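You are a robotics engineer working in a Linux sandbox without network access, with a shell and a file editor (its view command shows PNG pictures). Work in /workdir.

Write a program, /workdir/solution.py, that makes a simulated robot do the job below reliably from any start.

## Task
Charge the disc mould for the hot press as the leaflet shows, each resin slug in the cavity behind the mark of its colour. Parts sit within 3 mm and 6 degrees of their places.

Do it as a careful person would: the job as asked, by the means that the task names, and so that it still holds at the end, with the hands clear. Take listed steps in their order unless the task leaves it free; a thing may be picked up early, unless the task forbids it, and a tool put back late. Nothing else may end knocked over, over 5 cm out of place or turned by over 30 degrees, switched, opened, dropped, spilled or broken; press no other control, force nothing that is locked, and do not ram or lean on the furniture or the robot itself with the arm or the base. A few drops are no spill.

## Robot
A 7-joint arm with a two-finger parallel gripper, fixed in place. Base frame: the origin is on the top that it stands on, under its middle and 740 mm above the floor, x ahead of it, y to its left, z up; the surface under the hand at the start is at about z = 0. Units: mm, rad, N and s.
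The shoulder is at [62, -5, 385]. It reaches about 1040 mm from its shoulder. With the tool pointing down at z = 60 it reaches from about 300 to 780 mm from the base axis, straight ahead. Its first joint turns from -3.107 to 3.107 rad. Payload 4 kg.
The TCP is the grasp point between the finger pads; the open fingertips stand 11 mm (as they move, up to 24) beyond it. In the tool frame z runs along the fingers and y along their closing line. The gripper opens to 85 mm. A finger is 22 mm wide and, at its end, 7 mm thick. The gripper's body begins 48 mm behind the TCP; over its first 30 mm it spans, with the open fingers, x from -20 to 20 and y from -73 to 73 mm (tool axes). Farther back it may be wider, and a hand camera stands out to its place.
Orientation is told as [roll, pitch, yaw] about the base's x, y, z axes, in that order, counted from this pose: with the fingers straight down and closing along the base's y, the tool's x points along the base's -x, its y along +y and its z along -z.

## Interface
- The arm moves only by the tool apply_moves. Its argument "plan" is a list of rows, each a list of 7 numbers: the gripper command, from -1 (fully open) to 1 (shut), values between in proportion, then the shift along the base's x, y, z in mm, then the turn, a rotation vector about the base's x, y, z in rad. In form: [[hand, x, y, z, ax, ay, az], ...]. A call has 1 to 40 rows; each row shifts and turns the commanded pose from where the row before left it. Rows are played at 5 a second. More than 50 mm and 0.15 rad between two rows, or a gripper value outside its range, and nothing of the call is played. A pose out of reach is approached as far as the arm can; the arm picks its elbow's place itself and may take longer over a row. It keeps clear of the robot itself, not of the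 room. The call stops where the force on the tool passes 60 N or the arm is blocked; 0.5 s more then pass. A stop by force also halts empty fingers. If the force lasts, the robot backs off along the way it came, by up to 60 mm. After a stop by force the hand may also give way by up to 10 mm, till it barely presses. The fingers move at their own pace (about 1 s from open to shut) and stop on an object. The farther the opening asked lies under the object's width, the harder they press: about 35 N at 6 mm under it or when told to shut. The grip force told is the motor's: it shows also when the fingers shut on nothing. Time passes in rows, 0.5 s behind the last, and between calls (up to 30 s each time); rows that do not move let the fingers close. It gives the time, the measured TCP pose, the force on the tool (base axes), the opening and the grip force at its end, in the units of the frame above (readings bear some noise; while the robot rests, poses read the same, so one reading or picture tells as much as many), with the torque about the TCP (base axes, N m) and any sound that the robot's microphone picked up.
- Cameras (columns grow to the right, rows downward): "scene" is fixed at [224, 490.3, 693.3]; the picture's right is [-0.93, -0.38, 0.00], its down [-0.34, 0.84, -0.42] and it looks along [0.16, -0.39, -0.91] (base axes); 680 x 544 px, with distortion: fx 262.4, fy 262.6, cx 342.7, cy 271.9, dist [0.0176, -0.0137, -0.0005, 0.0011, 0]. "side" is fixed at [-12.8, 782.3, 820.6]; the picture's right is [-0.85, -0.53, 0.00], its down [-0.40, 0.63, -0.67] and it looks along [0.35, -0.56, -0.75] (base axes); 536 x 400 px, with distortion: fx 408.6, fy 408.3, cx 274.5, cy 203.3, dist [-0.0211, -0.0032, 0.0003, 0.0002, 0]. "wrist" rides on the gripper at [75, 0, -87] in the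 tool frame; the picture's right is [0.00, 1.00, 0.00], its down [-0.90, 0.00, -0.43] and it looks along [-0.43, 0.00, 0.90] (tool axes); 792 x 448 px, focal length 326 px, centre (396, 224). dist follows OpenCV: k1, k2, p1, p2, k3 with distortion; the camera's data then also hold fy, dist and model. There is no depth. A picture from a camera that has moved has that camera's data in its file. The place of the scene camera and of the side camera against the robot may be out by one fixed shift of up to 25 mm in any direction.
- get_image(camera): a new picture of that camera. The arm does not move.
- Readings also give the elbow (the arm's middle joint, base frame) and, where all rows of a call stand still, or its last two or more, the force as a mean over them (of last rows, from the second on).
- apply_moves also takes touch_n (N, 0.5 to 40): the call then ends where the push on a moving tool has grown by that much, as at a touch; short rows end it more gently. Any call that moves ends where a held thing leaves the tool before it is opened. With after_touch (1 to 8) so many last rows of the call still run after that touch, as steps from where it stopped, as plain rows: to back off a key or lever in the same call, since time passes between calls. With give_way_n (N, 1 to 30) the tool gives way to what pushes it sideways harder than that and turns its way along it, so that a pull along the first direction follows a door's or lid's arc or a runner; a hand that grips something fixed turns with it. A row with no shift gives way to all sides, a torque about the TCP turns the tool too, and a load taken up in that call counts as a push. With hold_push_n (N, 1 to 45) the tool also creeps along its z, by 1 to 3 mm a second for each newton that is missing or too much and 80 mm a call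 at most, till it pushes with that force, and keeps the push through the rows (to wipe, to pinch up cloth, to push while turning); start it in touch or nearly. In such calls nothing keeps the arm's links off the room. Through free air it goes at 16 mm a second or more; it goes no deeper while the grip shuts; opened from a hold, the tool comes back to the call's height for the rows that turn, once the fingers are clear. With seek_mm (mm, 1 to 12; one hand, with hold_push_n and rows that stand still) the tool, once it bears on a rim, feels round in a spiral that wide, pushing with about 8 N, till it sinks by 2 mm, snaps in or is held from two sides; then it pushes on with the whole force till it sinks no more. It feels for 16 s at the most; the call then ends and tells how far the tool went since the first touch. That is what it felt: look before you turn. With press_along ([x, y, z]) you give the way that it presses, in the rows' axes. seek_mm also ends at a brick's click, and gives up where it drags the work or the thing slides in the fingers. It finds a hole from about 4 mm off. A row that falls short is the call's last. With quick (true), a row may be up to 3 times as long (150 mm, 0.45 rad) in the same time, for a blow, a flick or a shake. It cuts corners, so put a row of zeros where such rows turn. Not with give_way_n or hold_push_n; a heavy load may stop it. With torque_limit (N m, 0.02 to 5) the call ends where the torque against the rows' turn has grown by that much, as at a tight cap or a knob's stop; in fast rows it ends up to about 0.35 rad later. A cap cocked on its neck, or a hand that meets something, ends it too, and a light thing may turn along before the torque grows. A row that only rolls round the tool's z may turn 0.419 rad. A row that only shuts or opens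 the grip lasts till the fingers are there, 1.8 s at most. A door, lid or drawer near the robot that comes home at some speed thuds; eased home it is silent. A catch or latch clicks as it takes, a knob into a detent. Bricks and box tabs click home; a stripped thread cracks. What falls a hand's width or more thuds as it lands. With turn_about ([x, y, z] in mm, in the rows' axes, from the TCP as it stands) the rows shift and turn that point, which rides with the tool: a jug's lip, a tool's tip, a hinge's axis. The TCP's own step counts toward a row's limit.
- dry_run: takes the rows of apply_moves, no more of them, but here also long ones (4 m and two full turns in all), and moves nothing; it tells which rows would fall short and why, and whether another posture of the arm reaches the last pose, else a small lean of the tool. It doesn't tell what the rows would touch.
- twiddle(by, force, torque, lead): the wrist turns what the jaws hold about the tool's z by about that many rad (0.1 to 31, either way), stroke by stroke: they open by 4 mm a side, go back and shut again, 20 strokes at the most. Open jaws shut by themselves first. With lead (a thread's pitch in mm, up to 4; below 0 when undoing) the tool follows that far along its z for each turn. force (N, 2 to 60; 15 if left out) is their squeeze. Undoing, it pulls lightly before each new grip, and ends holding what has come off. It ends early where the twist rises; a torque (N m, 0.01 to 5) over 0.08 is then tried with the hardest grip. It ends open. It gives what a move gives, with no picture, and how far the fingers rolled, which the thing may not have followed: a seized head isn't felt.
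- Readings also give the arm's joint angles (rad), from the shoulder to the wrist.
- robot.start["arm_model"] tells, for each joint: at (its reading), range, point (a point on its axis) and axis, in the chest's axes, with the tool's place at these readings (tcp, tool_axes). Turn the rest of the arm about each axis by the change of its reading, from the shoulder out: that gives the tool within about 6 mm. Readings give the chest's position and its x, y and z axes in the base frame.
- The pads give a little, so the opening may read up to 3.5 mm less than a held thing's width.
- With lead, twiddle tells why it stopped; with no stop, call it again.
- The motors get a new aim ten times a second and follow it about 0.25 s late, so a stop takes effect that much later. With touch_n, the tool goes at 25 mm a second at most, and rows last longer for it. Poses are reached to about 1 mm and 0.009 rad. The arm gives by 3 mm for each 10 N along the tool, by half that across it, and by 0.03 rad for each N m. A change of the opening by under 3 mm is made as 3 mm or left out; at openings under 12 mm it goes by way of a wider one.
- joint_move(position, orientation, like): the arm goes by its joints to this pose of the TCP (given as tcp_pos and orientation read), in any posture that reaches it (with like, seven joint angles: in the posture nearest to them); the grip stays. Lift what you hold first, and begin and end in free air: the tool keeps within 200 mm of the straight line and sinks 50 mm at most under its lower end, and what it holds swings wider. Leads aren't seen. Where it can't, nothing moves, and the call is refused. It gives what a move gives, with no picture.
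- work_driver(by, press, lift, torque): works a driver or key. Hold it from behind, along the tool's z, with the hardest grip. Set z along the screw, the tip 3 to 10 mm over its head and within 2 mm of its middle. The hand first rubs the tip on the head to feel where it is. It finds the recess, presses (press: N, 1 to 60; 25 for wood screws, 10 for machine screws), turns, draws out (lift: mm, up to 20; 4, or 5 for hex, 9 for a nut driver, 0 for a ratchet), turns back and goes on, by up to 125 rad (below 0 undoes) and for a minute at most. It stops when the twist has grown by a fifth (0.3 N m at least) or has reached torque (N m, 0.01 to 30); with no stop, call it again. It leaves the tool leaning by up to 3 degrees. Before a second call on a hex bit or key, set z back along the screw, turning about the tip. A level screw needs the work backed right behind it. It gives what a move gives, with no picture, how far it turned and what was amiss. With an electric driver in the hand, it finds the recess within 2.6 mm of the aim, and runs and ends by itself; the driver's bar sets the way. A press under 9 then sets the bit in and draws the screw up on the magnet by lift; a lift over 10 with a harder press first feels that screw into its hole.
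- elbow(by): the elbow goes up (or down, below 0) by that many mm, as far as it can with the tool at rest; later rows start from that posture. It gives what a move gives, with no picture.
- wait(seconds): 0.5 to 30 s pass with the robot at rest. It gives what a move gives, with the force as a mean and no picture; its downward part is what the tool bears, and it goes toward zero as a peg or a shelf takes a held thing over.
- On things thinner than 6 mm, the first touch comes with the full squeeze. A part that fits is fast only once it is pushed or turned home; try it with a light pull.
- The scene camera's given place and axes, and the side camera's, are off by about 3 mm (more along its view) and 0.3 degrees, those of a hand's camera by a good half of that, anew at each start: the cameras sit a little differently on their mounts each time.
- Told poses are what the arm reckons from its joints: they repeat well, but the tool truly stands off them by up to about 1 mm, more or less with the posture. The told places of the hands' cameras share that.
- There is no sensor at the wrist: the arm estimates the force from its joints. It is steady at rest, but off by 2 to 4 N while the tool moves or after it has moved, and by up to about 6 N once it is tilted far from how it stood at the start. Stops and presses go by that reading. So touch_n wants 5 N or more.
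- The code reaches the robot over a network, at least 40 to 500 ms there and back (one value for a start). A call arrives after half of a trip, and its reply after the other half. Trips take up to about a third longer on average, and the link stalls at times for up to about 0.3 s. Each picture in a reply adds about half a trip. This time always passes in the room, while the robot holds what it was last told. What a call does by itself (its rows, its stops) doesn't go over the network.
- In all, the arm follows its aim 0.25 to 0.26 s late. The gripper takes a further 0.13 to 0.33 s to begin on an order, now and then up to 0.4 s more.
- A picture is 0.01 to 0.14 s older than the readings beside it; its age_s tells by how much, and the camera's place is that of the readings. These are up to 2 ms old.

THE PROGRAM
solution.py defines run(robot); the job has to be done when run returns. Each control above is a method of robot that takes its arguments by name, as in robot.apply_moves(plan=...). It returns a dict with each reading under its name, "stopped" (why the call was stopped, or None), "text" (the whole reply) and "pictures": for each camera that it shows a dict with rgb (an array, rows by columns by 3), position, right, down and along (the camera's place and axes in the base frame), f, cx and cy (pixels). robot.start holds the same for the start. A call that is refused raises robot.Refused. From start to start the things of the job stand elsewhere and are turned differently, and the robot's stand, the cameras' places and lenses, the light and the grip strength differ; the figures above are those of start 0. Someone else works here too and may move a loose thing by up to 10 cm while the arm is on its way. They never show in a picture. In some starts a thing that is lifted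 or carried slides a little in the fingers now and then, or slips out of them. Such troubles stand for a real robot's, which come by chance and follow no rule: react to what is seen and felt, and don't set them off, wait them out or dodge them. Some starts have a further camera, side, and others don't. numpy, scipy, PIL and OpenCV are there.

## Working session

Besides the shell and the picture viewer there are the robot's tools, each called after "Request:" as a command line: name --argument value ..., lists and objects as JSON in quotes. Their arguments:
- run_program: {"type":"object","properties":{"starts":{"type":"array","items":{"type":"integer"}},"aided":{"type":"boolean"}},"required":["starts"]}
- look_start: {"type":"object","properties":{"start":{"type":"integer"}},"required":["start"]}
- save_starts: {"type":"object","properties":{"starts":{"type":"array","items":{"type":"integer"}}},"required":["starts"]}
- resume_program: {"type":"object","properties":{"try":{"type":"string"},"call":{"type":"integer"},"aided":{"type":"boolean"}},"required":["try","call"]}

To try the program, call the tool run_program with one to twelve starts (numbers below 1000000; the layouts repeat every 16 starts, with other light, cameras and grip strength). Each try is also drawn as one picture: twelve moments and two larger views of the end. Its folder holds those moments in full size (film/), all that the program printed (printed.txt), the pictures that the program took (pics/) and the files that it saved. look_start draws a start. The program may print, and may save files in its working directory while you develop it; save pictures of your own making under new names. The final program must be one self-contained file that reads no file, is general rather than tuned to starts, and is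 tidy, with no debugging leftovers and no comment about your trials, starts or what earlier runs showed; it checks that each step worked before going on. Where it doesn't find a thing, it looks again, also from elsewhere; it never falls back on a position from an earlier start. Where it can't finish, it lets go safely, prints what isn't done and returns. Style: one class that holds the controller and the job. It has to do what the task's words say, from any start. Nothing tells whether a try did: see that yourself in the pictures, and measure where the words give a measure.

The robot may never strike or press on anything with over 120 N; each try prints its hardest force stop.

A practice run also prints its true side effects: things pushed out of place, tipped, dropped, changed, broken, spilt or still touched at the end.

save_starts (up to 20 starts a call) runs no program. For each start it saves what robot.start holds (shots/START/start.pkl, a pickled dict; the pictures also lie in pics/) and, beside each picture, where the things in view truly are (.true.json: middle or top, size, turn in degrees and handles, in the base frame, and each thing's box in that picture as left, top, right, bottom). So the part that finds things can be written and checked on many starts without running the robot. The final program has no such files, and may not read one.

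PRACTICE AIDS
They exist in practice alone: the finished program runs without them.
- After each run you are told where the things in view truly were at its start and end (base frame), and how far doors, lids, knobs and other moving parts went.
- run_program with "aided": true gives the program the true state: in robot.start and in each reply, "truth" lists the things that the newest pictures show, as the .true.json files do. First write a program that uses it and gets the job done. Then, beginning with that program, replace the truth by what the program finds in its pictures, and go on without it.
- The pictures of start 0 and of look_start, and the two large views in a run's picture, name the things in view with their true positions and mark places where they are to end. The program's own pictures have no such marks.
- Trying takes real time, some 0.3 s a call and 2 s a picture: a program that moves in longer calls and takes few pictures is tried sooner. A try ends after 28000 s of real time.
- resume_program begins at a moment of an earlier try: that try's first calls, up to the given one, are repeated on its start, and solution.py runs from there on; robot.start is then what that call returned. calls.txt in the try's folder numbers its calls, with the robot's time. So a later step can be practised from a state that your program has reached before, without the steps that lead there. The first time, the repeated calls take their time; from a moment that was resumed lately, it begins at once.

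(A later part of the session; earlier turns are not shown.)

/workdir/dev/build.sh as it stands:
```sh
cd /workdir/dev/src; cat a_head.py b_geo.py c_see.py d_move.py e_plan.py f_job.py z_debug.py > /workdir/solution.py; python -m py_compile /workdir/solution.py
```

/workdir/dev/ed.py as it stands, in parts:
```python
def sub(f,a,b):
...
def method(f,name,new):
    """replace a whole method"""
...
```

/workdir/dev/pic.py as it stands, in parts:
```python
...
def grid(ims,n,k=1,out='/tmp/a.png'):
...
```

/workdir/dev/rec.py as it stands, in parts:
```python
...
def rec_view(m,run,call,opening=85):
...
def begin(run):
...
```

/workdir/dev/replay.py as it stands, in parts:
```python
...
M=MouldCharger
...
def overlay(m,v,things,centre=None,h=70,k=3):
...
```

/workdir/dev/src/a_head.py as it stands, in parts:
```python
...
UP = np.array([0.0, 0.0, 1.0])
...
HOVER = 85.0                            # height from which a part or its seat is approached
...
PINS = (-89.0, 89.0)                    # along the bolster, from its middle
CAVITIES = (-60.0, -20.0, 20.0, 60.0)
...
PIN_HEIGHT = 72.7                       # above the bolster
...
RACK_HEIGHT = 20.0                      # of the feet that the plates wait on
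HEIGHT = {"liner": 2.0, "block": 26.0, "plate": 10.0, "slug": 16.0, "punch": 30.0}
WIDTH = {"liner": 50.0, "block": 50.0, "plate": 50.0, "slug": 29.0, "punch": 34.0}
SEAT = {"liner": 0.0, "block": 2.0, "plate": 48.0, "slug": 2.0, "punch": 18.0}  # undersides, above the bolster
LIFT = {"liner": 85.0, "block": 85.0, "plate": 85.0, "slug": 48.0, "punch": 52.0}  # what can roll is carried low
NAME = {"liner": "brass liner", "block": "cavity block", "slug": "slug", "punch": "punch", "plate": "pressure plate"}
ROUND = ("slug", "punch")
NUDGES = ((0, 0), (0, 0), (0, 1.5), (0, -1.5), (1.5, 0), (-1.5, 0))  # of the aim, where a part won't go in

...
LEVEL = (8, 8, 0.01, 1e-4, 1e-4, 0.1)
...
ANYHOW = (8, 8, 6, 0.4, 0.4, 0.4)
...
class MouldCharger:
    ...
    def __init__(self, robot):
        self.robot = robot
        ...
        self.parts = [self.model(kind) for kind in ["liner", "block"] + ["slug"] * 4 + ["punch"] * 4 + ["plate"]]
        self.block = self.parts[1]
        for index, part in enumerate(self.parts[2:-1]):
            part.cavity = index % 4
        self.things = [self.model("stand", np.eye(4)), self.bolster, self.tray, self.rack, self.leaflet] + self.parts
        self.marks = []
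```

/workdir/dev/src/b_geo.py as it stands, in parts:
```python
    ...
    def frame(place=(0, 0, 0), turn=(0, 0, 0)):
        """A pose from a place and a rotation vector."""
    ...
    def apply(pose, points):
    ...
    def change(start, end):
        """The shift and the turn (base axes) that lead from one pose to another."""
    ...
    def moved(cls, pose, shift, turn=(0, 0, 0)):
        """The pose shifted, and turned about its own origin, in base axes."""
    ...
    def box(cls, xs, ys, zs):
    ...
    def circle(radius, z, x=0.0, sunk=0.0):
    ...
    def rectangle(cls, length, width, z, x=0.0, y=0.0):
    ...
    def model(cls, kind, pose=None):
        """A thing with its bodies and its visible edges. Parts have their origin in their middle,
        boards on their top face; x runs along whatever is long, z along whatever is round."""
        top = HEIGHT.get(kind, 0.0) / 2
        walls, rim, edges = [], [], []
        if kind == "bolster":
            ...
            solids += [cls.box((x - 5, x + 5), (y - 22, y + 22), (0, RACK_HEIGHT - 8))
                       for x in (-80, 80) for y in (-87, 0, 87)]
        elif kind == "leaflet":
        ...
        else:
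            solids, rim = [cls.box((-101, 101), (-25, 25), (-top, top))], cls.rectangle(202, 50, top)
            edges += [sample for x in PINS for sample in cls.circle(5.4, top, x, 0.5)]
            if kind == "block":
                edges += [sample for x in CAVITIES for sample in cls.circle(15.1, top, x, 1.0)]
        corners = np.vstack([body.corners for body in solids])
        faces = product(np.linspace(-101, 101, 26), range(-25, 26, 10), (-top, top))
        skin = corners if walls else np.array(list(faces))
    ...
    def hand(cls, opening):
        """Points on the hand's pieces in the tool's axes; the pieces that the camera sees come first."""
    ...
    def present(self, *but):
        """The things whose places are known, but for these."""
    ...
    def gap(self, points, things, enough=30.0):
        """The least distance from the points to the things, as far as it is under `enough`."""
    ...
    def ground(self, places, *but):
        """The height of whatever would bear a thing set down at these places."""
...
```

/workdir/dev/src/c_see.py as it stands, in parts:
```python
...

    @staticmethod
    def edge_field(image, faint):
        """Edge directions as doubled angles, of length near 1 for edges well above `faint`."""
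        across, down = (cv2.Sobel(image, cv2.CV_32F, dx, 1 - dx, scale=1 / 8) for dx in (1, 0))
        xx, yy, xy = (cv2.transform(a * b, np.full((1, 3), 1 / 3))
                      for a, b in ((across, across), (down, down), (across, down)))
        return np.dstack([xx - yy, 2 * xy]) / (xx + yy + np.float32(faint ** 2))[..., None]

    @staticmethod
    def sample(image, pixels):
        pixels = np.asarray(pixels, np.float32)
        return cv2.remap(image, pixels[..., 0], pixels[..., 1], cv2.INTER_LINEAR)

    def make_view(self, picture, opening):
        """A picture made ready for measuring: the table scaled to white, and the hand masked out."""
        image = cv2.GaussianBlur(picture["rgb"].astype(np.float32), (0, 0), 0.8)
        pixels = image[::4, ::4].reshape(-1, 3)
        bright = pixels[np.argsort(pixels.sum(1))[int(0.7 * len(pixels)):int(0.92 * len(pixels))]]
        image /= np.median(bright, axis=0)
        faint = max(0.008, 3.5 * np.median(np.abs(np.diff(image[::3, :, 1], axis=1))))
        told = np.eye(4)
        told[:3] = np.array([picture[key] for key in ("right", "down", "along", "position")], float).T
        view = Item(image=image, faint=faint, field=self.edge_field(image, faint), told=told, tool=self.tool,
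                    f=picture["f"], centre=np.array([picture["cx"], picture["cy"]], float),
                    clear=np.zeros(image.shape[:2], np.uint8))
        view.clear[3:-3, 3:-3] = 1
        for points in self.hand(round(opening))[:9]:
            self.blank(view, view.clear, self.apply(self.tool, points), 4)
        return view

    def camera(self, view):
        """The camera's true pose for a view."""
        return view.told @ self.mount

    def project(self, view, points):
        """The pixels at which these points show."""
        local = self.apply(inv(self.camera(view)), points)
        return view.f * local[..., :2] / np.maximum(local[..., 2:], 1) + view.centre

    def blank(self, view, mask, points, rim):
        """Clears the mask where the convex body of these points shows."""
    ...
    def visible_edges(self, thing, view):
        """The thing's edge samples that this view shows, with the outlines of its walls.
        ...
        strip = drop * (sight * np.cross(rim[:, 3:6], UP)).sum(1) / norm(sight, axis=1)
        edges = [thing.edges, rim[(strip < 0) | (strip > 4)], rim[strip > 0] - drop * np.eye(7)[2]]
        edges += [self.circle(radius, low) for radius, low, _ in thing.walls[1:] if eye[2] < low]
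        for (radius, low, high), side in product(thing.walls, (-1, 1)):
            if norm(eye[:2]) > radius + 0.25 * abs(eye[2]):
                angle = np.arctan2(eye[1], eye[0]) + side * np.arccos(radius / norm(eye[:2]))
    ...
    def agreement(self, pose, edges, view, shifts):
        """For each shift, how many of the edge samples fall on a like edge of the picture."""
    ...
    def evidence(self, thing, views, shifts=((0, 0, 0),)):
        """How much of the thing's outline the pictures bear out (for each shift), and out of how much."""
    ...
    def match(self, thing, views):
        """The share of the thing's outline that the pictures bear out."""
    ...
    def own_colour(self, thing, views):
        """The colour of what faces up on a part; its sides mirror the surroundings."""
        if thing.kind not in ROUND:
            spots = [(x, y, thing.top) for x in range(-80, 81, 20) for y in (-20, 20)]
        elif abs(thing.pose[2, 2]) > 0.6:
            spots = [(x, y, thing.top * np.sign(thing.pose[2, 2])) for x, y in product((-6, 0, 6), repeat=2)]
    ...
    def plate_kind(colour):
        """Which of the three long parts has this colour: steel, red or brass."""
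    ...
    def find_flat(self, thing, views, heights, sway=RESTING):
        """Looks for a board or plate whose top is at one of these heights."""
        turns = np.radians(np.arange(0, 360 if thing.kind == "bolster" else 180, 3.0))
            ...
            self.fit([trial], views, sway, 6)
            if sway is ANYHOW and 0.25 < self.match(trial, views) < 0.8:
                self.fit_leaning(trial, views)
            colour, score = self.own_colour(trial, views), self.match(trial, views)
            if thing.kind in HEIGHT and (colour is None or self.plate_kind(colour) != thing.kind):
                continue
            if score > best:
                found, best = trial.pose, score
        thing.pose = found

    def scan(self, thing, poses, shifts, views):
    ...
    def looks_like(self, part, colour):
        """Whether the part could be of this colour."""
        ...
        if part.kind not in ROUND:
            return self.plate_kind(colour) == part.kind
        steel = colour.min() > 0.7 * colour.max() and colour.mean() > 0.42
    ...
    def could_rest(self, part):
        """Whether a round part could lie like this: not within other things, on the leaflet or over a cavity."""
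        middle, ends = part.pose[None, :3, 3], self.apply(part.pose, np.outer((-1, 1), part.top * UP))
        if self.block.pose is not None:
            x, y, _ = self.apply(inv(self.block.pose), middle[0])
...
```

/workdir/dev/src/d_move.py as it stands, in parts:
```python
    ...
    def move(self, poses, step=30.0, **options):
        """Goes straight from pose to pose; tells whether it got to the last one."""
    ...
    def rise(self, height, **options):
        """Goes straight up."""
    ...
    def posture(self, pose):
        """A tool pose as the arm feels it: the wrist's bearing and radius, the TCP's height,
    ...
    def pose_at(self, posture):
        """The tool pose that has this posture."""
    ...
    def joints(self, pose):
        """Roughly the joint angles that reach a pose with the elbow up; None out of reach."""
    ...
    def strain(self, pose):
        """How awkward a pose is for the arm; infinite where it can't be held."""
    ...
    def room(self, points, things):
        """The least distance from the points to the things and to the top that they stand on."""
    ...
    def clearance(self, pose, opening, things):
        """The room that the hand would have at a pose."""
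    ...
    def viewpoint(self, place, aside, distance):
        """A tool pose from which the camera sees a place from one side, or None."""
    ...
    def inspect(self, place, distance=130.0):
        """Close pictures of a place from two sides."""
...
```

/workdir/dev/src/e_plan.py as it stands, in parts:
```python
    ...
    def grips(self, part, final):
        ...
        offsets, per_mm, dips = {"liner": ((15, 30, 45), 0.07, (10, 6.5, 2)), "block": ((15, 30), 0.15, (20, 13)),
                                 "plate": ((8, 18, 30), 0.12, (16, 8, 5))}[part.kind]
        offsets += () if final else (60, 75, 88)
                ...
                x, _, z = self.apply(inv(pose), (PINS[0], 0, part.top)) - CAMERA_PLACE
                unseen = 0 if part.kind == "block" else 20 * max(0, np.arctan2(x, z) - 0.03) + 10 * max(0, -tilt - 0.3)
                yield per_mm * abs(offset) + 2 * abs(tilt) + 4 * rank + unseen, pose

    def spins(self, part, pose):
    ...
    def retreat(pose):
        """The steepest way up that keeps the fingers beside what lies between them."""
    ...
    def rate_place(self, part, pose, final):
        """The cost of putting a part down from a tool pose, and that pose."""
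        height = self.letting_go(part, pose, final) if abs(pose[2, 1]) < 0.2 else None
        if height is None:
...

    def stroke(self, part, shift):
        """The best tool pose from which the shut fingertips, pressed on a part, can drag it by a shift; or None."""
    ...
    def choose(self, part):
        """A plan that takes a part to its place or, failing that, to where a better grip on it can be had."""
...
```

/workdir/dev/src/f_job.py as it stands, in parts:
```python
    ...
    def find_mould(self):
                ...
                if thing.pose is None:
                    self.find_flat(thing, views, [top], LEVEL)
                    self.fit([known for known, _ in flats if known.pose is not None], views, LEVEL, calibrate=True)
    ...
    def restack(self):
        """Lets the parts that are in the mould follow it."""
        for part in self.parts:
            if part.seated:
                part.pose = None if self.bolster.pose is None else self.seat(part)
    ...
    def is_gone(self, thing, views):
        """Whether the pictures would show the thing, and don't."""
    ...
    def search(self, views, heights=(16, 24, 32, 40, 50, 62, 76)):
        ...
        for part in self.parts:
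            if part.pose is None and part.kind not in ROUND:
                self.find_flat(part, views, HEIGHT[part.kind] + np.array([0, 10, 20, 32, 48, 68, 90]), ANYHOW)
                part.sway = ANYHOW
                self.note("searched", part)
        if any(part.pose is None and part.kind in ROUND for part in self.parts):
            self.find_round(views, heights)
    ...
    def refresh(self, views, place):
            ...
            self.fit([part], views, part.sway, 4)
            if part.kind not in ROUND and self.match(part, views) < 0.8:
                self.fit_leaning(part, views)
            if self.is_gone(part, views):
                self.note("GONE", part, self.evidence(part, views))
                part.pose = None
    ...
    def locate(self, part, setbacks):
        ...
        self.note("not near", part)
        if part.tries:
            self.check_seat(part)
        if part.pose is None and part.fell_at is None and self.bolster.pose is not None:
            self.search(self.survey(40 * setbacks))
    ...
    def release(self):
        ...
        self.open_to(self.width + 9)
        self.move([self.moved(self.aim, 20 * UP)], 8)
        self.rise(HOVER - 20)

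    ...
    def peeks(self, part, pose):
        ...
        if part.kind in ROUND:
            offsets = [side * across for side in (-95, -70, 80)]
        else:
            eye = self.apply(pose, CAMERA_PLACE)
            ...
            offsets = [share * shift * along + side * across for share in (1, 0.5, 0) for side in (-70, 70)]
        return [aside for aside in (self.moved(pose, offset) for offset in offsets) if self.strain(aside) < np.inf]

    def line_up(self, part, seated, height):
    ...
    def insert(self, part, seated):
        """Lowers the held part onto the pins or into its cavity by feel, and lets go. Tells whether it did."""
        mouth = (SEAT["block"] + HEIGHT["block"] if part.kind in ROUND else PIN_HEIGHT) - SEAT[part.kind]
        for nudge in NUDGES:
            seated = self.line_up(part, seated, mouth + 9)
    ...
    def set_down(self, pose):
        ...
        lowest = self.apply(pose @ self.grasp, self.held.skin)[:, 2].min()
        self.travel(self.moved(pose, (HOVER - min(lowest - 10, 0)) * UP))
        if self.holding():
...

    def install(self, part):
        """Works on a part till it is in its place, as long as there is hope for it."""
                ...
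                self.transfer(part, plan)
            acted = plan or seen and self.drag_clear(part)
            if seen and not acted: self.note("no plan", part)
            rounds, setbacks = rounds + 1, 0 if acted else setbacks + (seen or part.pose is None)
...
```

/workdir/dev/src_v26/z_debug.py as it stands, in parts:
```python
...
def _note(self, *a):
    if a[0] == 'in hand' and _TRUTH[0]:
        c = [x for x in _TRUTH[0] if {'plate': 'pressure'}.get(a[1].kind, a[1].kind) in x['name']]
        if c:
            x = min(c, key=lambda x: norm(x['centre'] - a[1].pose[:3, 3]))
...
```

View /tmp/a.png

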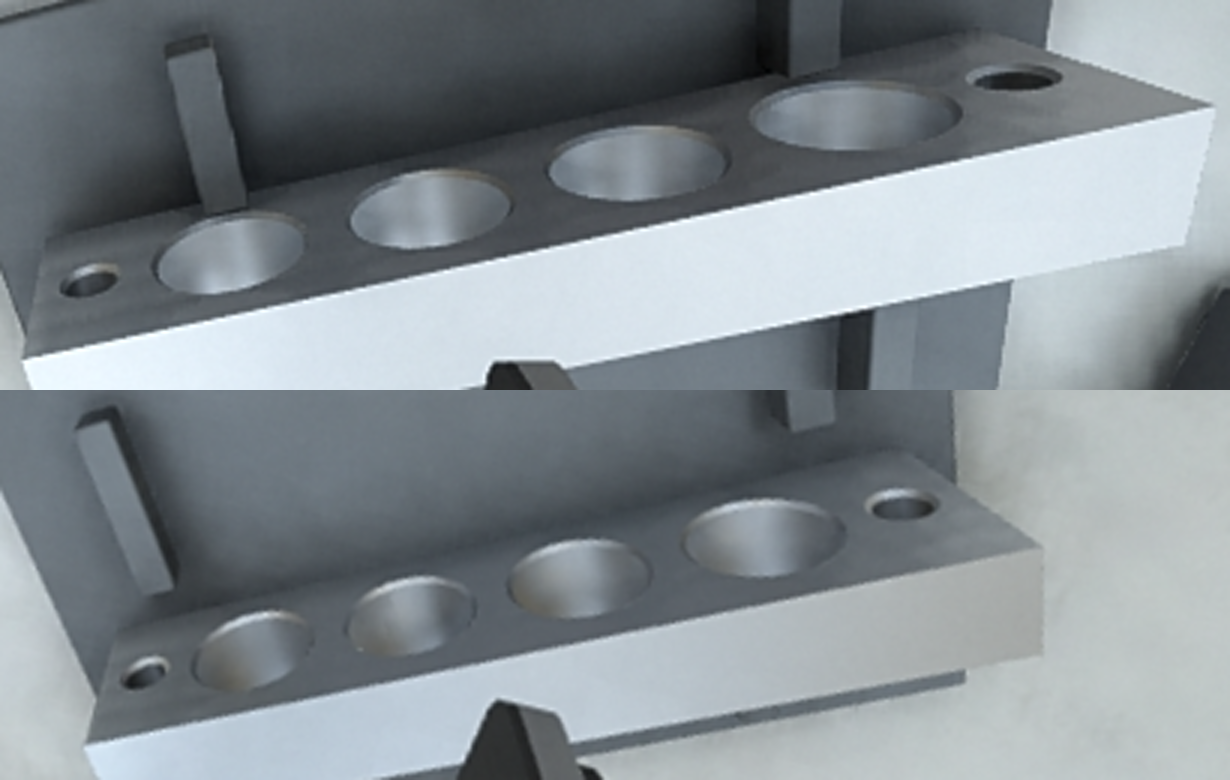

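```bash
cd /workdir/dev && cp -r src src_v26b && python - <<'EOF'
from ed import sub, method
# ---- constants, model
sub('a_head.py','''HEIGHT = {"liner": 2.0, "block": 26.0, "plate": 10.0, "slug": 16.0, "punch": 30.0}
WIDTH = {"liner": 50.0, "block": 50.0, "plate": 50.0, "slug": 29.0, "punch": 34.0}
''','''RACK_ROWS = (-87.0, 0.0, 87.0)          # of those feet, across the rack
ON_EDGE = "block on edge"               # the block, where a fall has left it standing on its side
HEIGHT = {"liner": 2.0, "block": 26.0, "plate": 10.0, "slug": 16.0, "punch": 30.0, ON_EDGE: 50.0}
WIDTH = {"liner": 50.0, "block": 50.0, "plate": 50.0, "slug": 29.0, "punch": 34.0, ON_EDGE: 26.0}
''')
sub('a_head.py','''LIFT = {"liner": 85.0, "block": 85.0, "plate": 85.0, "slug": 48.0, "punch": 52.0}  # what can roll is carried low
''','''SKIM = 18.0                             # what can roll away is carried this close over the ground
LIFT = {"liner": 85.0, "block": 85.0, "plate": 85.0, "slug": SKIM, "punch": SKIM, ON_EDGE: 60.0}
''')
sub('a_head.py','''        self.block = self.parts[1]
''','''        self.block, self.on_edge = self.parts[1], self.model(ON_EDGE)
''')
sub('a_head.py','''        self.things = [self.model("stand", np.eye(4)), self.bolster, self.tray, self.rack, self.leaflet] + self.parts
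''','''        self.things = [self.model("stand", np.eye(4)), self.bolster, self.tray, self.rack, self.leaflet,
                       *self.parts, self.on_edge]
''')
sub('b_geo.py','for x in (-80, 80) for y in (-87, 0, 87)]','for x in (-80, 80) for y in RACK_ROWS]')
sub('b_geo.py','top = HEIGHT.get(kind, 0.0) / 2\n','top, side = HEIGHT.get(kind, 0.0) / 2, WIDTH.get(kind, 0.0) / 2\n')
sub('b_geo.py','''            solids, rim = [cls.box((-101, 101), (-25, 25), (-top, top))], cls.rectangle(202, 50, top)
            edges += [sample for x in PINS for sample in cls.circle(5.4, top, x, 0.5)]
            if kind == "block":
                edges += [sample for x in CAVITIES for sample in cls.circle(15.1, top, x, 1.0)]
''','''            solids, rim = [cls.box((-101, 101), (-side, side), (-top, top))], cls.rectangle(202, 2 * side, top)
            edges += [sample for x in PINS for sample in cls.circle(5.4, top, x, 0.5)]
            if kind in ("block", ON_EDGE):
                edges += [sample for x in CAVITIES for sample in cls.circle(15.1, top, x, 1.0)]
            if kind == ON_EDGE:
                edges = [[x, y, z, dx, 0, dz, 0] for x, z, _, dx, dz, *_ in edges[::2] for y in (-side, side)]
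''')
sub('b_geo.py','range(-25, 26, 10), (-top, top))','np.linspace(-side, side, 6), (-top, top))')
# ---- seeing
sub('c_see.py','''            spots = [(x, y, thing.top) for x in range(-80, 81, 20) for y in (-20, 20)]
''','''            spots = [(x, y * WIDTH[thing.kind], thing.top) for x in range(-80, 81, 20) for y in (-0.4, 0.4)]
''')
sub('c_see.py','''        """Looks for a board or plate whose top is at one of these heights."""''','''        """Looks for a board or plate whose top is at one of these heights: (how well it shows, its pose or None)."""''')
sub('c_see.py','''            colour, score = self.own_colour(trial, views), self.match(trial, views)
            if thing.kind in HEIGHT and (colour is None or self.plate_kind(colour) != thing.kind):
                continue
            if score > best:
                found, best = trial.pose, score
        thing.pose = found
''','''            if thing.kind in HEIGHT and not (self.looks_like(trial, self.own_colour(trial, views))
                                             and self.could_rest(trial)):
                continue
            score = self.match(trial, views)
            if score > best:
                found, best = trial.pose, score
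        return best, found

    def find_plate(self, part, views):
        """Looks for a plate wherever it may have fallen; the block may even stand on its side."""
        shapes = [part, self.on_edge] if part is self.block else [part]
        if all(shape.pose is None for shape in shapes):
            grounds = np.array([0, 10, 20, 32, 48, 68, 90])
            finds = [(*self.find_flat(shape, views, grounds + HEIGHT[shape.kind], ANYHOW), shape) for shape in shapes]
            _, pose, shape = max(finds, key=lambda find: find[0])
            shape.pose, shape.sway = pose, ANYHOW
''')
sub('c_see.py','return self.plate_kind(colour) == part.kind','return self.plate_kind(colour) == ("block" if part.kind == ON_EDGE else part.kind)')
sub('c_see.py','''        """Whether a round part could lie like this: not within other things, on the leaflet or over a cavity."""
        middle, ends = part.pose[None, :3, 3], self.apply(part.pose, np.outer((-1, 1), part.top * UP))
''','''        """Whether a part could lie like this: not within other things, a round one not on the leaflet or a cavity."""
        middle, ends = part.pose[None, :3, 3], self.apply(part.pose, np.outer((-1, 1), part.top * UP))
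        if part.kind not in ROUND:
            return self.room(middle, self.present(part)) > min(HEIGHT[part.kind], WIDTH[part.kind]) / 2 - 8
''')
# ---- moving
method('d_move.py','route','''
    @staticmethod
    def stretch(first, last):
        """How long the way between two postures is, with turns counted as lengths."""
        return norm((last - first) * (max(first[1], last[1]), 1, 1, 300, 300, 220))

    def arcs(self, start, end):
        """Paths that swing the tool round the arm's axis from start to end, higher and higher."""
        first, last = self.posture(start), self.posture(end)
        for height, radius in ((0, 999), (115, 999), (150, 999), (200, 999), (200, 450), (270, 450), (370, 400)):
            lifted = [np.r_[ends[:2], max(ends[2], min(height, 200)), ends[3:]] for ends in (first, last)]
            inner = [np.r_[ends[0], min(ends[1], radius), max(ends[2], height), ends[3:]] for ends in lifted]
            corners, path = [first, lifted[0], inner[0], inner[1], lifted[1], last], []
            for a, b in zip(corners, corners[1:]):
                count = 2 * int(np.ceil(self.stretch(a, b) / 40 - 1e-6))
                path += [self.pose_at(a + (b - a) * (i + 1) / count) for i in range(count)]
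            yield path

    def skims(self, start, end, safe):
        """Paths that keep the held part close over the ground, where a fall would do little harm.
        Those that go round things come before those that climb over them."""
        first, last = self.posture(start), self.posture(end)
        shares = np.linspace(0, 1, int(self.stretch(first, last) / 14) + 2)
        aside, skin = np.cross(UP, end[:3, 3] - start[:3, 3]), self.apply(self.grasp, self.held.skin)
        rated = []
        for bulge in (0, -0.12, 0.12, -0.24, 0.24):
            path = np.array([self.moved(self.pose_at(first + share * (last - first)),
                                        bulge * np.sin(np.pi * share) * aside) for share in shares])
            for pose in path:
                points = self.apply(pose, skin)
                pose[2, 3] += np.max(self.ground(points, self.held) - points[:, 2]) + SKIM
                while pose[2, 3] < 200 and not safe(pose):
                    pose[2, 3] += 6
            path[[0, -1], 2, 3] = np.maximum(path[[0, -1], 2, 3], (first[2], last[2]))
            along = np.r_[0, np.cumsum(norm(np.diff(path[:, :2, 3], axis=0), axis=1))]
            path[:, 2, 3] = (path[:, 2, 3] - np.abs(along - along[:, None])).max(1)  # no slope over 45 degrees
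            falls = [self.apply(pose, skin)[:, 2].min() for pose in path]
            rated.append((along[-1] * np.mean(np.square(falls)), [*path, end]))
        return [path for _, path in sorted(rated, key=lambda entry: entry[0])]

    def route(self, start, end, opening, part=None, grasp=None):
        """Poses that lead from start to end, as low as is safe; or None."""
        def safe(pose):
            away = [norm(self.change(stop, pose) * (1, 1, 0, 100, 100, 100)) for stop in (start, end)]
            rising = away[0] < 1 and pose[2, 3] > start[2, 3]
            need = 0.5 + min(away) / 4
            if self.joints(pose) is None:
                return False
            return rising or self.clearance(pose, opening, things) > min(12, need) and (
                part is None or self.room(self.apply(pose @ grasp, part.skin), things) > min(margin, need))

        things = self.present(part)
        margin = 28 if part and part.kind not in ROUND else 12  # a plate's ends sink far if it swings
        if self.held and self.held.kind in ROUND and norm((end - start)[:2, 3]) > 25:
            for path in self.skims(start, end, safe):
                if all(map(safe, path)):
                    self.note("skim", [int(pose[2, 3]) for pose in path])
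                    return path
        for path in self.arcs(start, end):
            if all(map(safe, path)):
                return path[1::2] or [end]
        return None
''')
# ---- planning
sub('e_plan.py','''"plate": ((8, 18, 30), 0.12, (16, 8, 5))}[part.kind]''','''"plate": ((8, 18, 30), 0.12, (16, 8, 5)), ON_EDGE: ((15, 30), 0.15, (15,))}[part.kind]''')
sub('e_plan.py','''                unseen = 0 if part.kind == "block" else 20 * max(0, np.arctan2(x, z) - 0.03) + 10 * max(0, -tilt - 0.3)
                yield per_mm * abs(offset) + 2 * abs(tilt) + 4 * rank + unseen, pose
''','''                unseen = 20 * max(0, np.arctan2(x, z) - 0.03) + 10 * max(0, -tilt - 0.3)
                yield per_mm * abs(offset) + 2 * abs(tilt) + 4 * rank + unseen * (part.kind in ("liner", "plate")), pose
''')
sub('e_plan.py','if abs(pose[2, 1]) < 0.2 else None','if abs(pose[2, 1]) < 0.2 or part is self.on_edge else None')
method('e_plan.py','above','''
    @staticmethod
    def mouth(part):
        """How far above its place a part meets the pins or its cavity."""
        return (SEAT["block"] + HEIGHT["block"] if part.kind in ROUND else PIN_HEIGHT) - SEAT[part.kind]

    def above(self, part, pose, final):
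        """The pose over a place from which a held part is taken down to it."""
        height = self.mouth(part) + (SKIM if part.kind in ROUND else 36) if final else LIFT[part.kind]
        return self.moved(pose, height * UP)
''')
sub('e_plan.py','''    def stroke(self, part, shift):''','''    def leanings(self):
        """Poses in which the block on edge leans so far over free feet of the rack that it would lie down on them."""
        others, poses = self.present(self.on_edge, self.rack), []
        lean = self.frame((0, -17, 0), (-0.85, 0, 0)) @ self.frame((0, -WIDTH[ON_EDGE] / 2, self.on_edge.top))
        for row, turn in product(RACK_ROWS if self.rack.pose is not None else (), (0, np.pi)):
            feet = self.rack.pose @ self.frame((0, row, RACK_HEIGHT - 8), turn * UP)
            if self.gap(self.apply(feet, self.block.skin + self.block.top * UP), others) > 15:
                poses.append(feet @ lean)
        return poses

    def stroke(self, part, shift):''')
# ---- job
sub('f_job.py','self.find_flat(thing, views, [top], LEVEL)','_, thing.pose = self.find_flat(thing, views, [top], LEVEL)')
sub('f_job.py','''            if part.pose is None and part.kind not in ROUND:
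                self.find_flat(part, views, HEIGHT[part.kind] + np.array([0, 10, 20, 32, 48, 68, 90]), ANYHOW)
                part.sway = ANYHOW
                self.note("searched", part)
''','''            if part.pose is None and part.kind not in ROUND:
                self.find_plate(part, views)
                self.note("searched", part, self.on_edge)
''')
sub('f_job.py','''        for part in self.parts:
            if (part.pose is None or part.seated''','''        for part in self.parts + [self.on_edge]:
            if (part.pose is None or part.seated''')
sub('f_job.py','''            if self.is_gone(part, views):
                self.note("GONE"''','''            if self.is_gone(part, views) or part.kind not in ROUND and not self.could_rest(part):
                self.note("GONE"''')
sub('f_job.py','''        if part.tries:
            self.check_seat(part)
''','''        if part is self.block and self.on_edge.pose is not None:
            return False
        if part.tries:
            self.check_seat(part)
''')
sub('f_job.py','self.move([self.moved(self.aim, 20 * UP)], 8)\n        self.rise(HOVER - 20)','self.move([self.moved(self.aim, 24 * self.retreat(self.aim))], 8)\n        self.rise(HOVER - 24)')
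sub('f_job.py','''            offsets = [side * across for side in (-95, -70, 80)]
''','''            offsets = [side * across - drop * UP for side, drop in ((-95, 42), (-82, 42), (-70, 28), (80, 42), (-70, 0))]
''')
sub('f_job.py','''        return [aside for aside in (self.moved(pose, offset) for offset in offsets) if self.strain(aside) < np.inf]
''','''        points, others = np.vstack(self.hand(round(self.width)) + [self.apply(self.grasp, part.skin)]), self.present(part)
        return [aside for aside in (self.moved(pose, offset) for offset in offsets)
                if self.strain(aside) < np.inf and self.room(self.apply(aside, points), others) > 10]
''')
sub('f_job.py','''        mouth = (SEAT["block"] + HEIGHT["block"] if part.kind in ROUND else PIN_HEIGHT) - SEAT[part.kind]
''','''        mouth = self.mouth(part)
''')
sub('f_job.py','(HOVER - min(lowest - 10, 0)) * UP','(LIFT[self.held.kind] - min(lowest - 10, 0)) * UP')
sub('f_job.py','''    def install(self, part):''','''    def lay_flat(self):
        """Lays the block down where it stands on its side; tells whether there was a way to try."""
        part = self.on_edge
        place = part.pose[:3, 3]
        self.refresh(self.inspect(place), place)
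        plan = part.pose is not None and self.plan(part, self.leanings(), False)
        if plan:
            self.transfer(part, plan)
        self.block.fell_at = part.fell_at if part.pose is None else part.pose[:3, 3]
        part.pose = part.fell_at = None
        return bool(plan)

    def install(self, part):''')
sub('f_job.py','''            acted = plan or seen and self.drag_clear(part)
''','''            acted = plan or seen and self.drag_clear(part) or self.on_edge.pose is not None and self.lay_flat()
''')
sub('z_debug.py',"{'plate': 'pressure'}.get(a[1].kind, a[1].kind) in x['name']]\n        if c:","{'plate': 'pressure', ON_EDGE: 'block'}.get(a[1].kind, a[1].kind) in x['name']]\n        if c:")
EOF
sh build.sh && python - <<'EOF'
from rec import *
run='026_start128'; m=begin(run)
print([fmt(t) for t in m.things[1:8]])
m.parts[0].seated=True; m.restack(); m.block.pose=None
V=[rec_view(m,run,c) for c in (93,96)]
t=time.time(); m.search(V); print(fmt(m.block), fmt(m.on_edge), m.match(m.on_edge,V), time.time()-t)
m.refresh(V,m.on_edge.pose[:3,3]); print(fmt(m.on_edge))
grid([overlay(m,v,[m.on_edge],(255,-90,33),150,2) for v in V],2,0.8)
t=time.time(); p=m.plan(m.on_edge,m.leanings(),False); print(len(m.leanings()), p and (p.cost,m.posture(p.pick),m.posture(p.place),fmt(p.goal)), time.time()-t)
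# low carries
m.on_edge.pose=None; m.block.seated=True; m.restack()
M.note=lambda self,*a: a[0]=='skim' and print('   ',a[1])
for part in m.parts[2:10]:
    m.aim=m.viewpoint(part.pose[:3,3],55,130); plan=m.choose(part)
    m.held,m.grasp,m.width=part,inv(plan.pick)@part.pose,WIDTH[part.kind]; m.aim=m.moved(plan.pick,LIFT[part.kind]*UP)
    print(fmt(part),plan.final)
    if plan.final:
        t=time.time(); ab=m.above(part,plan.place,True); pk=m.peeks(part,ab)
        r=m.route(m.aim,pk[0],m.width,part,m.grasp); r2=m.route(pk[0],m.moved(plan.place,(m.mouth(part)+9)*UP),m.width,part,m.grasp)
        print('   peek',len(pk),fmt(pk[0]),'mid',fmt(r[len(r)//2]),'%.1fs'%(time.time()-t))
    m.held=None; part.seated=True; m.restack()
EOF
```

```text
['bolster@[330.6 199.8 19.0] y-90.0 t0.0', 'tray@[345.6 480.0 8.00] y90.0 t0.0', 'rack@[304.0 -76.1 8.00] y104.5 t0.0', 'leaflet@[566.8 186.4 0.001] y-91.0 t0.0', 'liner@[219.5 -97.7 21.0] y104.5 t0.0', 'block@[303.9 -75.9 33.0] y104.5 t0.0', 'slug0@[309.5 447.1 16.0] y-0.0 t0.0']
block LOST block on edge@[253.0 -90.3 34.6] y103.8 t0.4 0.6299399887731514 20.0160653591156
block on edge@[253.0 -90.1 34.8] y103.7 t0.5
4 (np.float64(3.659832219030944), array([ -0.67, 275.13,  70.87,   0.17,   0.23,  -0.66]), array([ -0.28, 432.25,  70.1 ,  -0.14,   0.87,  -1.17]), 'T[213.1 -99.5 46.3] tilt -132') 0.559851884841919
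slug0@[309.5 447.1 16.0] y-0.0 t0.0 True
    [56, 56, 56, 56, 56, 54, 48, 48, 48, 48, 48, 48, 48, 48, 48, 48, 48, 53, 53]
    [53, 53, 64, 74, 85, 91, 95, 95, 95, 95, 86]
   peek 5 T[235.6 259.7 53.3] tilt -0 mid T[229.1 363.8 48.3] tilt -0 0.9s
slug1@[309.4 579.4 16.0] y0.0 t0.0 True
    [56, 56, 56, 62, 56, 56, 54, 48, 48, 48, 48, 48, 48, 48, 48, 48, 48, 48, 48, 48, 48, 48, 48, 48, 48, 48, 48, 48, 53, 53]
    [53, 54, 64, 74, 85, 91, 95, 95, 95, 95, 86]
   peek 5 T[235.6 219.7 53.3] tilt -0 mid T[205.3 396.1 48.3] tilt -0 1.0s
slug2@[309.5 381.1 16.0] y-0.0 t0.0 True
    [56, 56, 56, 56, 56, 66, 60, 60, 48, 48, 48, 48, 48, 48, 48, 48, 48, 53, 53]
    [53, 60, 70, 81, 91, 95, 95, 95, 95, 86]
   peek 4 T[248.6 179.7 53.3] tilt -0 mid T[238.9 283.9 48.3] tilt -0 0.8s
slug3@[322.4 528.2 16.0] y0.0 t0.0 True
    [56, 62, 74, 80, 80, 86, 86, 86, 86, 86, 86, 86, 86, 86, 86, 86, 86, 80, 74, 63, 53, 48, 48, 48, 48, 48, 48, 48, 48, 48, 48, 48, 48, 48, 48, 48, 48, 48, 48, 53, 53]
    [56, 68, 79, 91, 95, 95, 95, 95, 86]
   peek 1 T[410.7 139.8 53.3] tilt -0 mid T[416.6 322.6 53.1] tilt -0 1.4s
punch0@[381.6 381.1 23.0] y-0.0 t0.0 True
    [66, 66, 66, 66, 66, 66, 66, 66, 66, 66, 64, 64, 58, 58, 58, 58, 63, 63]
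    [63, 59, 69, 80, 90, 101, 105, 105, 105, 105, 96]
   peek 5 T[235.6 259.7 63.3] tilt -0 mid T[267.2 350.7 66.3] tilt -0 0.9s
punch1@[381.6 513.1 23.0] y0.0 t0.0 True
    [66, 66, 66, 66, 66, 66, 66, 66, 66, 66, 66, 64, 58, 58, 58, 58, 58, 58, 58, 58, 58, 58, 58, 58, 58, 63, 63]
    [63, 59, 69, 80, 90, 101, 105, 105, 105, 105, 96]
   peek 5 T[235.6 219.7 63.3] tilt -0 mid T[242.7 391.2 58.3] tilt -0 1.0s
punch2@[381.6 447.1 23.0] y-0.0 t0.0 True
    [66, 66, 66, 66, 66, 66, 66, 66, 66, 66, 66, 66, 64, 76, 63, 58, 58, 58, 58, 58, 58, 58, 58, 58, 63, 63]
    [63, 70, 80, 91, 101, 105, 105, 105, 105, 96]
   peek 4 T[248.6 179.7 63.3] tilt -0 mid T[256.6 326.9 76.3] tilt -0 0.9s
punch3@[395.0 639.6 16.1] y92.1 t84.3 False
```

View /tmp/a.png

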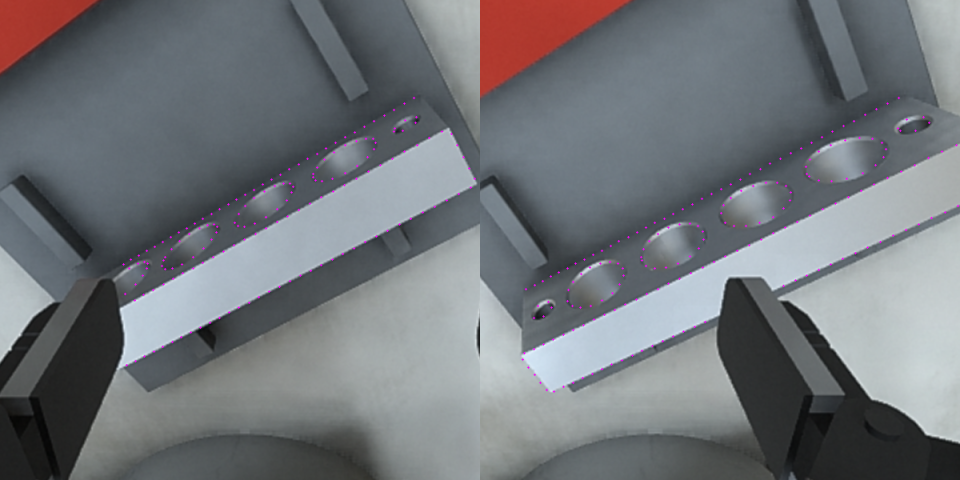

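```bash
cd /workdir/dev && python - <<'EOF'
from ed import sub
sub('f_job.py','''            offsets = [side * across - drop * UP for side, drop in ((-95, 42), (-82, 42), (-70, 28), (80, 42), (-70, 0))]
''','''            outward = along * np.sign(along @ (pose[:3, 3] - self.shoulder))
            offsets = [shift * outward - 92 * across - 42 * UP for shift in range(0, 151, 30)]
            offsets += [side * across for side in (-95, -70, 80)]
''')
sub('f_job.py','''        points, others = np.vstack(self.hand(round(self.width)) + [self.apply(self.grasp, part.skin)]), self.present(part)
''','''        points = np.vstack(self.hand(round(self.width)) + [self.apply(self.grasp, part.skin)])
''')
sub('f_job.py','self.room(self.apply(aside, points), others) > 10]','self.room(self.apply(aside, points), self.present(part)) > 10]')
sub('c_see.py','''        edges = [thing.edges, rim[(strip < 0) | (strip > 4)], rim[strip > 0] - drop * np.eye(7)[2]]
''','''        edges = [thing.edges, rim[(strip < 0) | (strip > 4)], rim[strip > 0] - drop * np.eye(7)[2]]
        if thing.kind == ON_EDGE:  # its bright sides mirror the ground, so that their foot hardly shows
            edges = [thing.edges, rim]
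''')
EOF
sh build.sh && python - <<'EOF'
from rec import *
run='026_start128'; m=begin(run)
m.parts[0].seated=True; m.restack(); m.block.pose=None
V=[rec_view(m,run,c) for c in (93,96)]
t=time.time(); m.search(V); print(fmt(m.block), fmt(m.on_edge), m.match(m.on_edge,V), time.time()-t)
# no block in view: nothing may be found; a flat block must be found flat
for cs in ((99,102),(67,70),(73,76),(81,84)):
    m.block.pose=m.on_edge.pose=None
    V=[rec_view(m,run,c,66 if c in (81,84) else 85) for c in cs]
    g=np.array([0,10,20,32,48,68,90])
    print(cs,[(round(s,2),fmt(p)) for s,p in (m.find_flat(sh,V,g+HEIGHT[sh.kind],ANYHOW) for sh in (m.block,m.on_edge))])
EOF
```

```text
block LOST block on edge@[253.6 -90.3 34.9] y103.9 t0.6 0.6743268840175324 21.212637662887573
(99, 102) [(0.5, 'None'), (np.float64(0.53), 'T[292.8 208.6 42.2] tilt -179')]
(67, 70) [(0.5, 'None'), (0.5, 'None')]
(73, 76) [(np.float64(0.98), 'T[304.1 -75.9 33.1] tilt -179'), (0.5, 'None')]
(81, 84) [(np.float64(0.98), 'T[304.1 -76.0 33.3] tilt -180'), (np.float64(0.89), 'T[352.5 -98.8 32.0] tilt 169')]
```

Request:
resume_program --try "026_start128" --call 96 --aided true

```text
start 128: the program ran to its end; ended at 271 s after 56 calls; force stops 0; side effects: pm block is still touched; picture: runs/029_start128/film.png
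truly, at the start (base frame, mm): mould bolster middle [330.0, 200.0, 46.0], turned -90.0 degrees; brass liner plate middle [220.0, -98.0, 21.0], turned -76.0 degrees; cavity block middle [304.0, -76.0, 33.0], turned -76.0 degrees; pressure plate middle [388.0, -54.0, 25.0], turned -76.0 degrees; yellow resin slug middle [309.0, 447.0, 16.0], turned -90.0 degrees; mould punch middle [394.0, 639.0, 16.0], turned -27.0 degrees; black resin slug middle [309.0, 579.0, 16.0], turned -90.0 degrees; mould punch middle [381.0, 513.0, 23.0], turned -90.0 degrees; green resin slug middle [309.0, 381.0, 16.0], turned -90.0 degrees; mould punch middle [381.0, 447.0, 23.0], turned -90.0 degrees; blue resin slug middle [322.0, 528.0, 16.0], turned 129.0 degrees; mould punch middle [381.0, 381.0, 23.0], turned -90.0 degrees; disc mould leaflet middle [563.0, 186.0, 133.0], turned -90.0 degrees; plate board middle [304.0, -76.0, 10.0], turned -76.0 degrees
truly, at the end (base frame, mm): mould bolster middle [330.0, 200.0, 46.0], turned -90.0 degrees; brass liner plate middle [330.0, 200.0, 20.0], turned 90.0 degrees; cavity block middle [213.0, -102.0, 105.0], turned -76.0 degrees; pressure plate middle [386.0, -55.0, 25.0], turned -76.0 degrees; yellow resin slug middle [309.0, 447.0, 16.0], turned -90.0 degrees; mould punch middle [394.0, 639.0, 16.0], turned -27.0 degrees; black resin slug middle [309.0, 579.0, 16.0], turned -90.0 degrees; mould punch middle [381.0, 513.0, 23.0], turned -90.0 degrees; green resin slug middle [309.0, 381.0, 16.0], turned -90.0 degrees; mould punch middle [381.0, 447.0, 23.0], turned -90.0 degrees; blue resin slug middle [322.0, 528.0, 16.0], turned 129.0 degrees; mould punch middle [381.0, 381.0, 23.0], turned -90.0 degrees; plate board middle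 [301.0, -76.0, 10.0], turned -76.0 degrees; disc mould leaflet middle [563.0, 186.0, 133.0], turned -90.0 degrees
~~~~~~~^^
  File "solution.py", line 1626, in _spy_look
    held=None if self.held is None else [p is self.held for p in self.parts].index(True), grasp=self.grasp, true=_TRUE[0],
                                        ~~~~~~~~~~~~~~~~~~~~~~~~~~~~~~~~~~~~~~~~~~^^^^^^
ValueError: True is not in list

clock 270.8 calls 56 cpu 68
```

```bash
cd /workdir/dev && cut -c1-210 ../runs/029_start128/log.txt | grep -v "^ \{2,\}[A-Za-z~^]\|^Trace\| - " | tail -22; python - <<'EOF'
from ed import sub
sub('z_debug.py','for p in self.parts].index(True)','for p in self.parts + [self.on_edge]].index(True)')
sub('c_see.py','''            score = self.match(trial, views)
            if score > best:
                found, best = trial.pose, score
''','''            total, count = self.evidence(trial, views)
            score = total[0] / (count + 30)  # a few edges can agree by chance
            if score > best:
                found, best = trial.pose, score
''')
EOF
sh build.sh
```

```text
 170.7 #3 swing [0.42 0.22 0.000 1.83 0.000 1.09 -0.42] [0.41 0.22 -0.003 1.83 0.000 1.09 -0.41] None
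 203.0 #29 searched block LOST block on edge@[252.7 -90.2 33.9] y103.8 t0.3
 203.0 #29 searched [slug0@[309.3 446.9 16.0] y0.0 t0.0 slug1@[309.3 579.3 16.0] y-0.0 t0.0 slug2@[309.3 380.9 16.0] y-0.0 t0.0 slug3@[322.3 528.3 16.0] y-0.0 t0.0 punch0@[381.5 381.0 23.0] y0.0 t0.0 punch1@[38
 243.4 #35 mould [[404.6] 429] bolster@[330.5 199.9 19.0] y-90.0 t0.0
 243.4 #35 not near block LOST
 250.6 #41 searched block LOST block on edge@[247.3 -91.7 31.3] y103.8 t11.6
 250.6 #42 plan block on edge False 3.97 T[-1.45 0.000 35.3] tilt -8 [-0.42 290.1 65.9 -0.013 0.25 -0.92] [-0.19 420.4 69.6 -0.22 0.83 -1.19]
 258.1 #46 searched block LOST block on edge@[248.7 -87.9 31.5] y103.8 t7.2
 258.1 #46 approach block on edge@[248.7 -87.9 31.5] y103.8 t7.2 0.98
 260.9 #49 searched block LOST block on edge@[249.2 -89.3 32.8] y103.8 t7.8
 260.9 #49 approach block on edge@[249.2 -89.3 32.8] y103.8 t7.8 0.96
 265.9 #52 gripped 27.2 21.3 [0.33 0.51 0.50 0.004 -0.002 0.000] [-0.10 0.50 1.90]
ValueError: True is not in list
```

Request:
resume_program --try "026_start128" --call 96 --aided true

```text
start 128: the program ran to its end; ended at 348 s after 96 calls; force stops 0; side effects: none; picture: runs/030_start128/film.png
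truly, at the start (base frame, mm): mould bolster middle [330.0, 200.0, 46.0], turned -90.0 degrees; brass liner plate middle [220.0, -98.0, 21.0], turned -76.0 degrees; cavity block middle [304.0, -76.0, 33.0], turned -76.0 degrees; pressure plate middle [388.0, -54.0, 25.0], turned -76.0 degrees; yellow resin slug middle [309.0, 447.0, 16.0], turned -90.0 degrees; mould punch middle [394.0, 639.0, 16.0], turned -27.0 degrees; black resin slug middle [309.0, 579.0, 16.0], turned -90.0 degrees; mould punch middle [381.0, 513.0, 23.0], turned -90.0 degrees; green resin slug middle [309.0, 381.0, 16.0], turned -90.0 degrees; mould punch middle [381.0, 447.0, 23.0], turned -90.0 degrees; blue resin slug middle [322.0, 528.0, 16.0], turned 129.0 degrees; mould punch middle [381.0, 381.0, 23.0], turned -90.0 degrees; disc mould leaflet middle [563.0, 186.0, 133.0], turned -90.0 degrees; plate board middle [304.0, -76.0, 10.0], turned -76.0 degrees
truly, at the end (base frame, mm): mould bolster middle [330.0, 200.0, 46.0], turned -90.0 degrees; brass liner plate middle [330.0, 200.0, 20.0], turned 90.0 degrees; cavity block middle [330.0, 200.0, 34.0], turned 90.0 degrees; pressure plate middle [386.0, -55.0, 25.0], turned -76.0 degrees; yellow resin slug middle [309.0, 447.0, 16.0], turned -90.0 degrees; mould punch middle [394.0, 639.0, 16.0], turned -27.0 degrees; black resin slug middle [309.0, 579.0, 16.0], turned -90.0 degrees; mould punch middle [381.0, 513.0, 23.0], turned -90.0 degrees; green resin slug middle [309.0, 381.0, 16.0], turned -90.0 degrees; mould punch middle [381.0, 447.0, 23.0], turned -90.0 degrees; blue resin slug middle [322.0, 528.0, 16.0], turned 129.0 degrees; mould punch middle [381.0, 381.0, 23.0], turned -90.0 degrees; disc mould leaflet middle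 [563.0, 186.0, 133.0], turned -90.0 degrees; charge board middle [345.0, 480.0, 4.0], turned -90.0 degrees; plate board middle [301.0, -76.0, 10.0], turned -76.0 degrees
block True
clock 347.7 calls 96 cpu 86
```

```bash
cd /workdir/dev && cut -c1-190 ../runs/030_start128/log.txt | grep -v " - " | sed -n '5,27p'; python - <<'EOF'
from rec import *
run='026_start128'; m=begin(run)
m.parts[0].seated=True; m.restack(); m.block.pose=None
V=[rec_view(m,run,c) for c in (93,96)]
m.on_edge.pose=m.frame((252.4,-90,33),np.radians(104)*UP)
print(m.room(m.on_edge.pose[None,:3,3],m.present(m.on_edge)), m.could_rest(m.on_edge))
for v in V:
    e=m.visible_edges(m.on_edge,v)
    for name,k in (('rim',e[:,2]>24),('holes',e[:,2]<24)): print(name,k.sum(),m.agreement(m.on_edge.pose,e[k],v,[(0,0,0)])/k.sum())
EOF
```

```text
 242.2 #35 not near block LOST
 249.4 #41 searched block LOST block on edge@[247.3 -91.6 31.2] y103.8 t11.4
 249.4 #42 plan block on edge False 3.96 T[-1.45 0.000 35.3] tilt -8 [-0.42 289.4 65.8 -0.010 0.24 -0.92] [-0.19 420.3 69.6 -0.22 0.83 -1.19]
 256.7 #46 searched block LOST block on edge@[249.2 -88.8 31.9] y103.7 t7.3
 256.7 #46 approach block on edge@[249.2 -88.8 31.9] y103.7 t7.3 0.99
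 259.1 #49 searched block LOST block on edge@[249.3 -89.2 32.2] y103.8 t7.4
 259.1 #49 approach block on edge@[249.3 -89.2 32.2] y103.8 t7.4 0.97
 264.1 #52 gripped 27.2 21.3 [0.25 0.073 0.34 0.003 -0.011 0.003] [1.10 0.50 1.90]
 269.0 #56 in hand block on edge@[213.4 -96.3 106.8] y104.0 t49.3 [-3.09 -0.92 -0.64 -0.001 -0.009 0.000] 0.93 | err [0.35 4.66 0.78] tilt 42
 274.2 #58 stopped stopped in row 16: the force on the tool changed by as much as was asked; the commanded pose now lies on the row's line, as far along as the tool got [238.5 -97.4 71.0] [0
 274.2 #58 set down block on edge@[212.7 -99.8 47.7] y104.5 t48.9 [-0.38 -0.20 1.31 -0.001 0.003 -0.000]
 284.6 #67 searched block@[233.0 -96.7 28.4] y105.5 t16.3 block on edge LOST
 284.6 #67 located block@[233.0 -96.7 28.4] y105.5 t16.3 | err [0.026 0.33 0.44] tilt 18
 284.6 #68 plan block True 4.28 T[0.000 0.000 14.1] tilt -0 [-0.27 270.6 42.0 -0.15 0.24 -1.03] [0.64 336.4 48.1 -0.000 -0.000 0.93]
 309.1 #72 approach block@[233.4 -96.5 28.7] y105.5 t17.2 0.99
 311.5 #75 approach block@[233.2 -96.5 28.6] y105.5 t17.7 0.99
 316.3 #78 gripped 50.0 21.9 [-0.45 -0.27 0.24 0.001 0.004 -0.004] [-0.10 1.20 2.00]
 326.3 #82 in hand block@[260.0 213.7 140.6] y-90.2 t0.3 [-0.11 0.73 0.026 -0.004 -0.001 0.001] 0.86 | err [0.010 -0.28 0.61] tilt 0
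 326.3 #82 mould [[56.4] 60] bolster@[330.1 199.8 19.0] y-90.1 t0.0
 326.3 #82 align [70.1 -13.9 -26.9 -0.004 -0.001 0.001] [-1.30 -0.10 -5.10]
 329.5 #85 in hand block@[330.8 200.0 113.9] y-90.1 t0.3 [0.25 0.40 0.12 -0.000 -0.000 0.001] 0.90 | err [0.80 -0.025 0.89] tilt 0
 329.5 #85 align [-0.65 -0.21 -0.19 0.002 0.005 -0.000] [-1.20 1.80 -4.60]
 336.8 #87 stopped stopped in row 26: the force on the tool changed by as much as was asked; the commanded pose now lies on the row's line, as far along as the tool got [329.9 199.6 48.9] [0
25.00054925237263 True
rim 69 [0.99]
holes 65 [0.24]
rim 83 [0.91]
holes 77 [0.25]
```

```bash
cd /workdir/dev && python - <<'EOF'
from ed import sub
sub('a_head.py','''ROUND = ("slug", "punch")
''','''PLATES, ROUND = ("liner", "block", "plate"), ("slug", "punch")
''')
sub('c_see.py','if sway is ANYHOW and 0.25 < self.match(trial, views) < 0.8:','if sway is ANYHOW and thing.kind in PLATES and 0.25 < self.match(trial, views) < 0.8:')
sub('f_job.py','if part.kind not in ROUND and self.match(part, views) < 0.8:','if part.kind in PLATES and self.match(part, views) < 0.8:')
sub('e_plan.py','self.frame((0, -17, 0), (-0.85, 0, 0))','self.frame((0, -18, 0), (-0.85, 0, 0))')
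EOF
sh build.sh; cat ev.sh
```

```text
# usage: ev.sh RUN : events
for d in /workdir/runs/$1_start*; do echo "== $(basename $d)"; grep -v " - " $d/log.txt | grep -E "${2:-LOST [a-z]|GONE|poor|PUT|no [a-z]|not near|plan .* False|missed|refused|Trace|Error|File}" | sed 's/stopped in row/row/' | cut -c1-${3:-130} | head -${4:-14}; done
```

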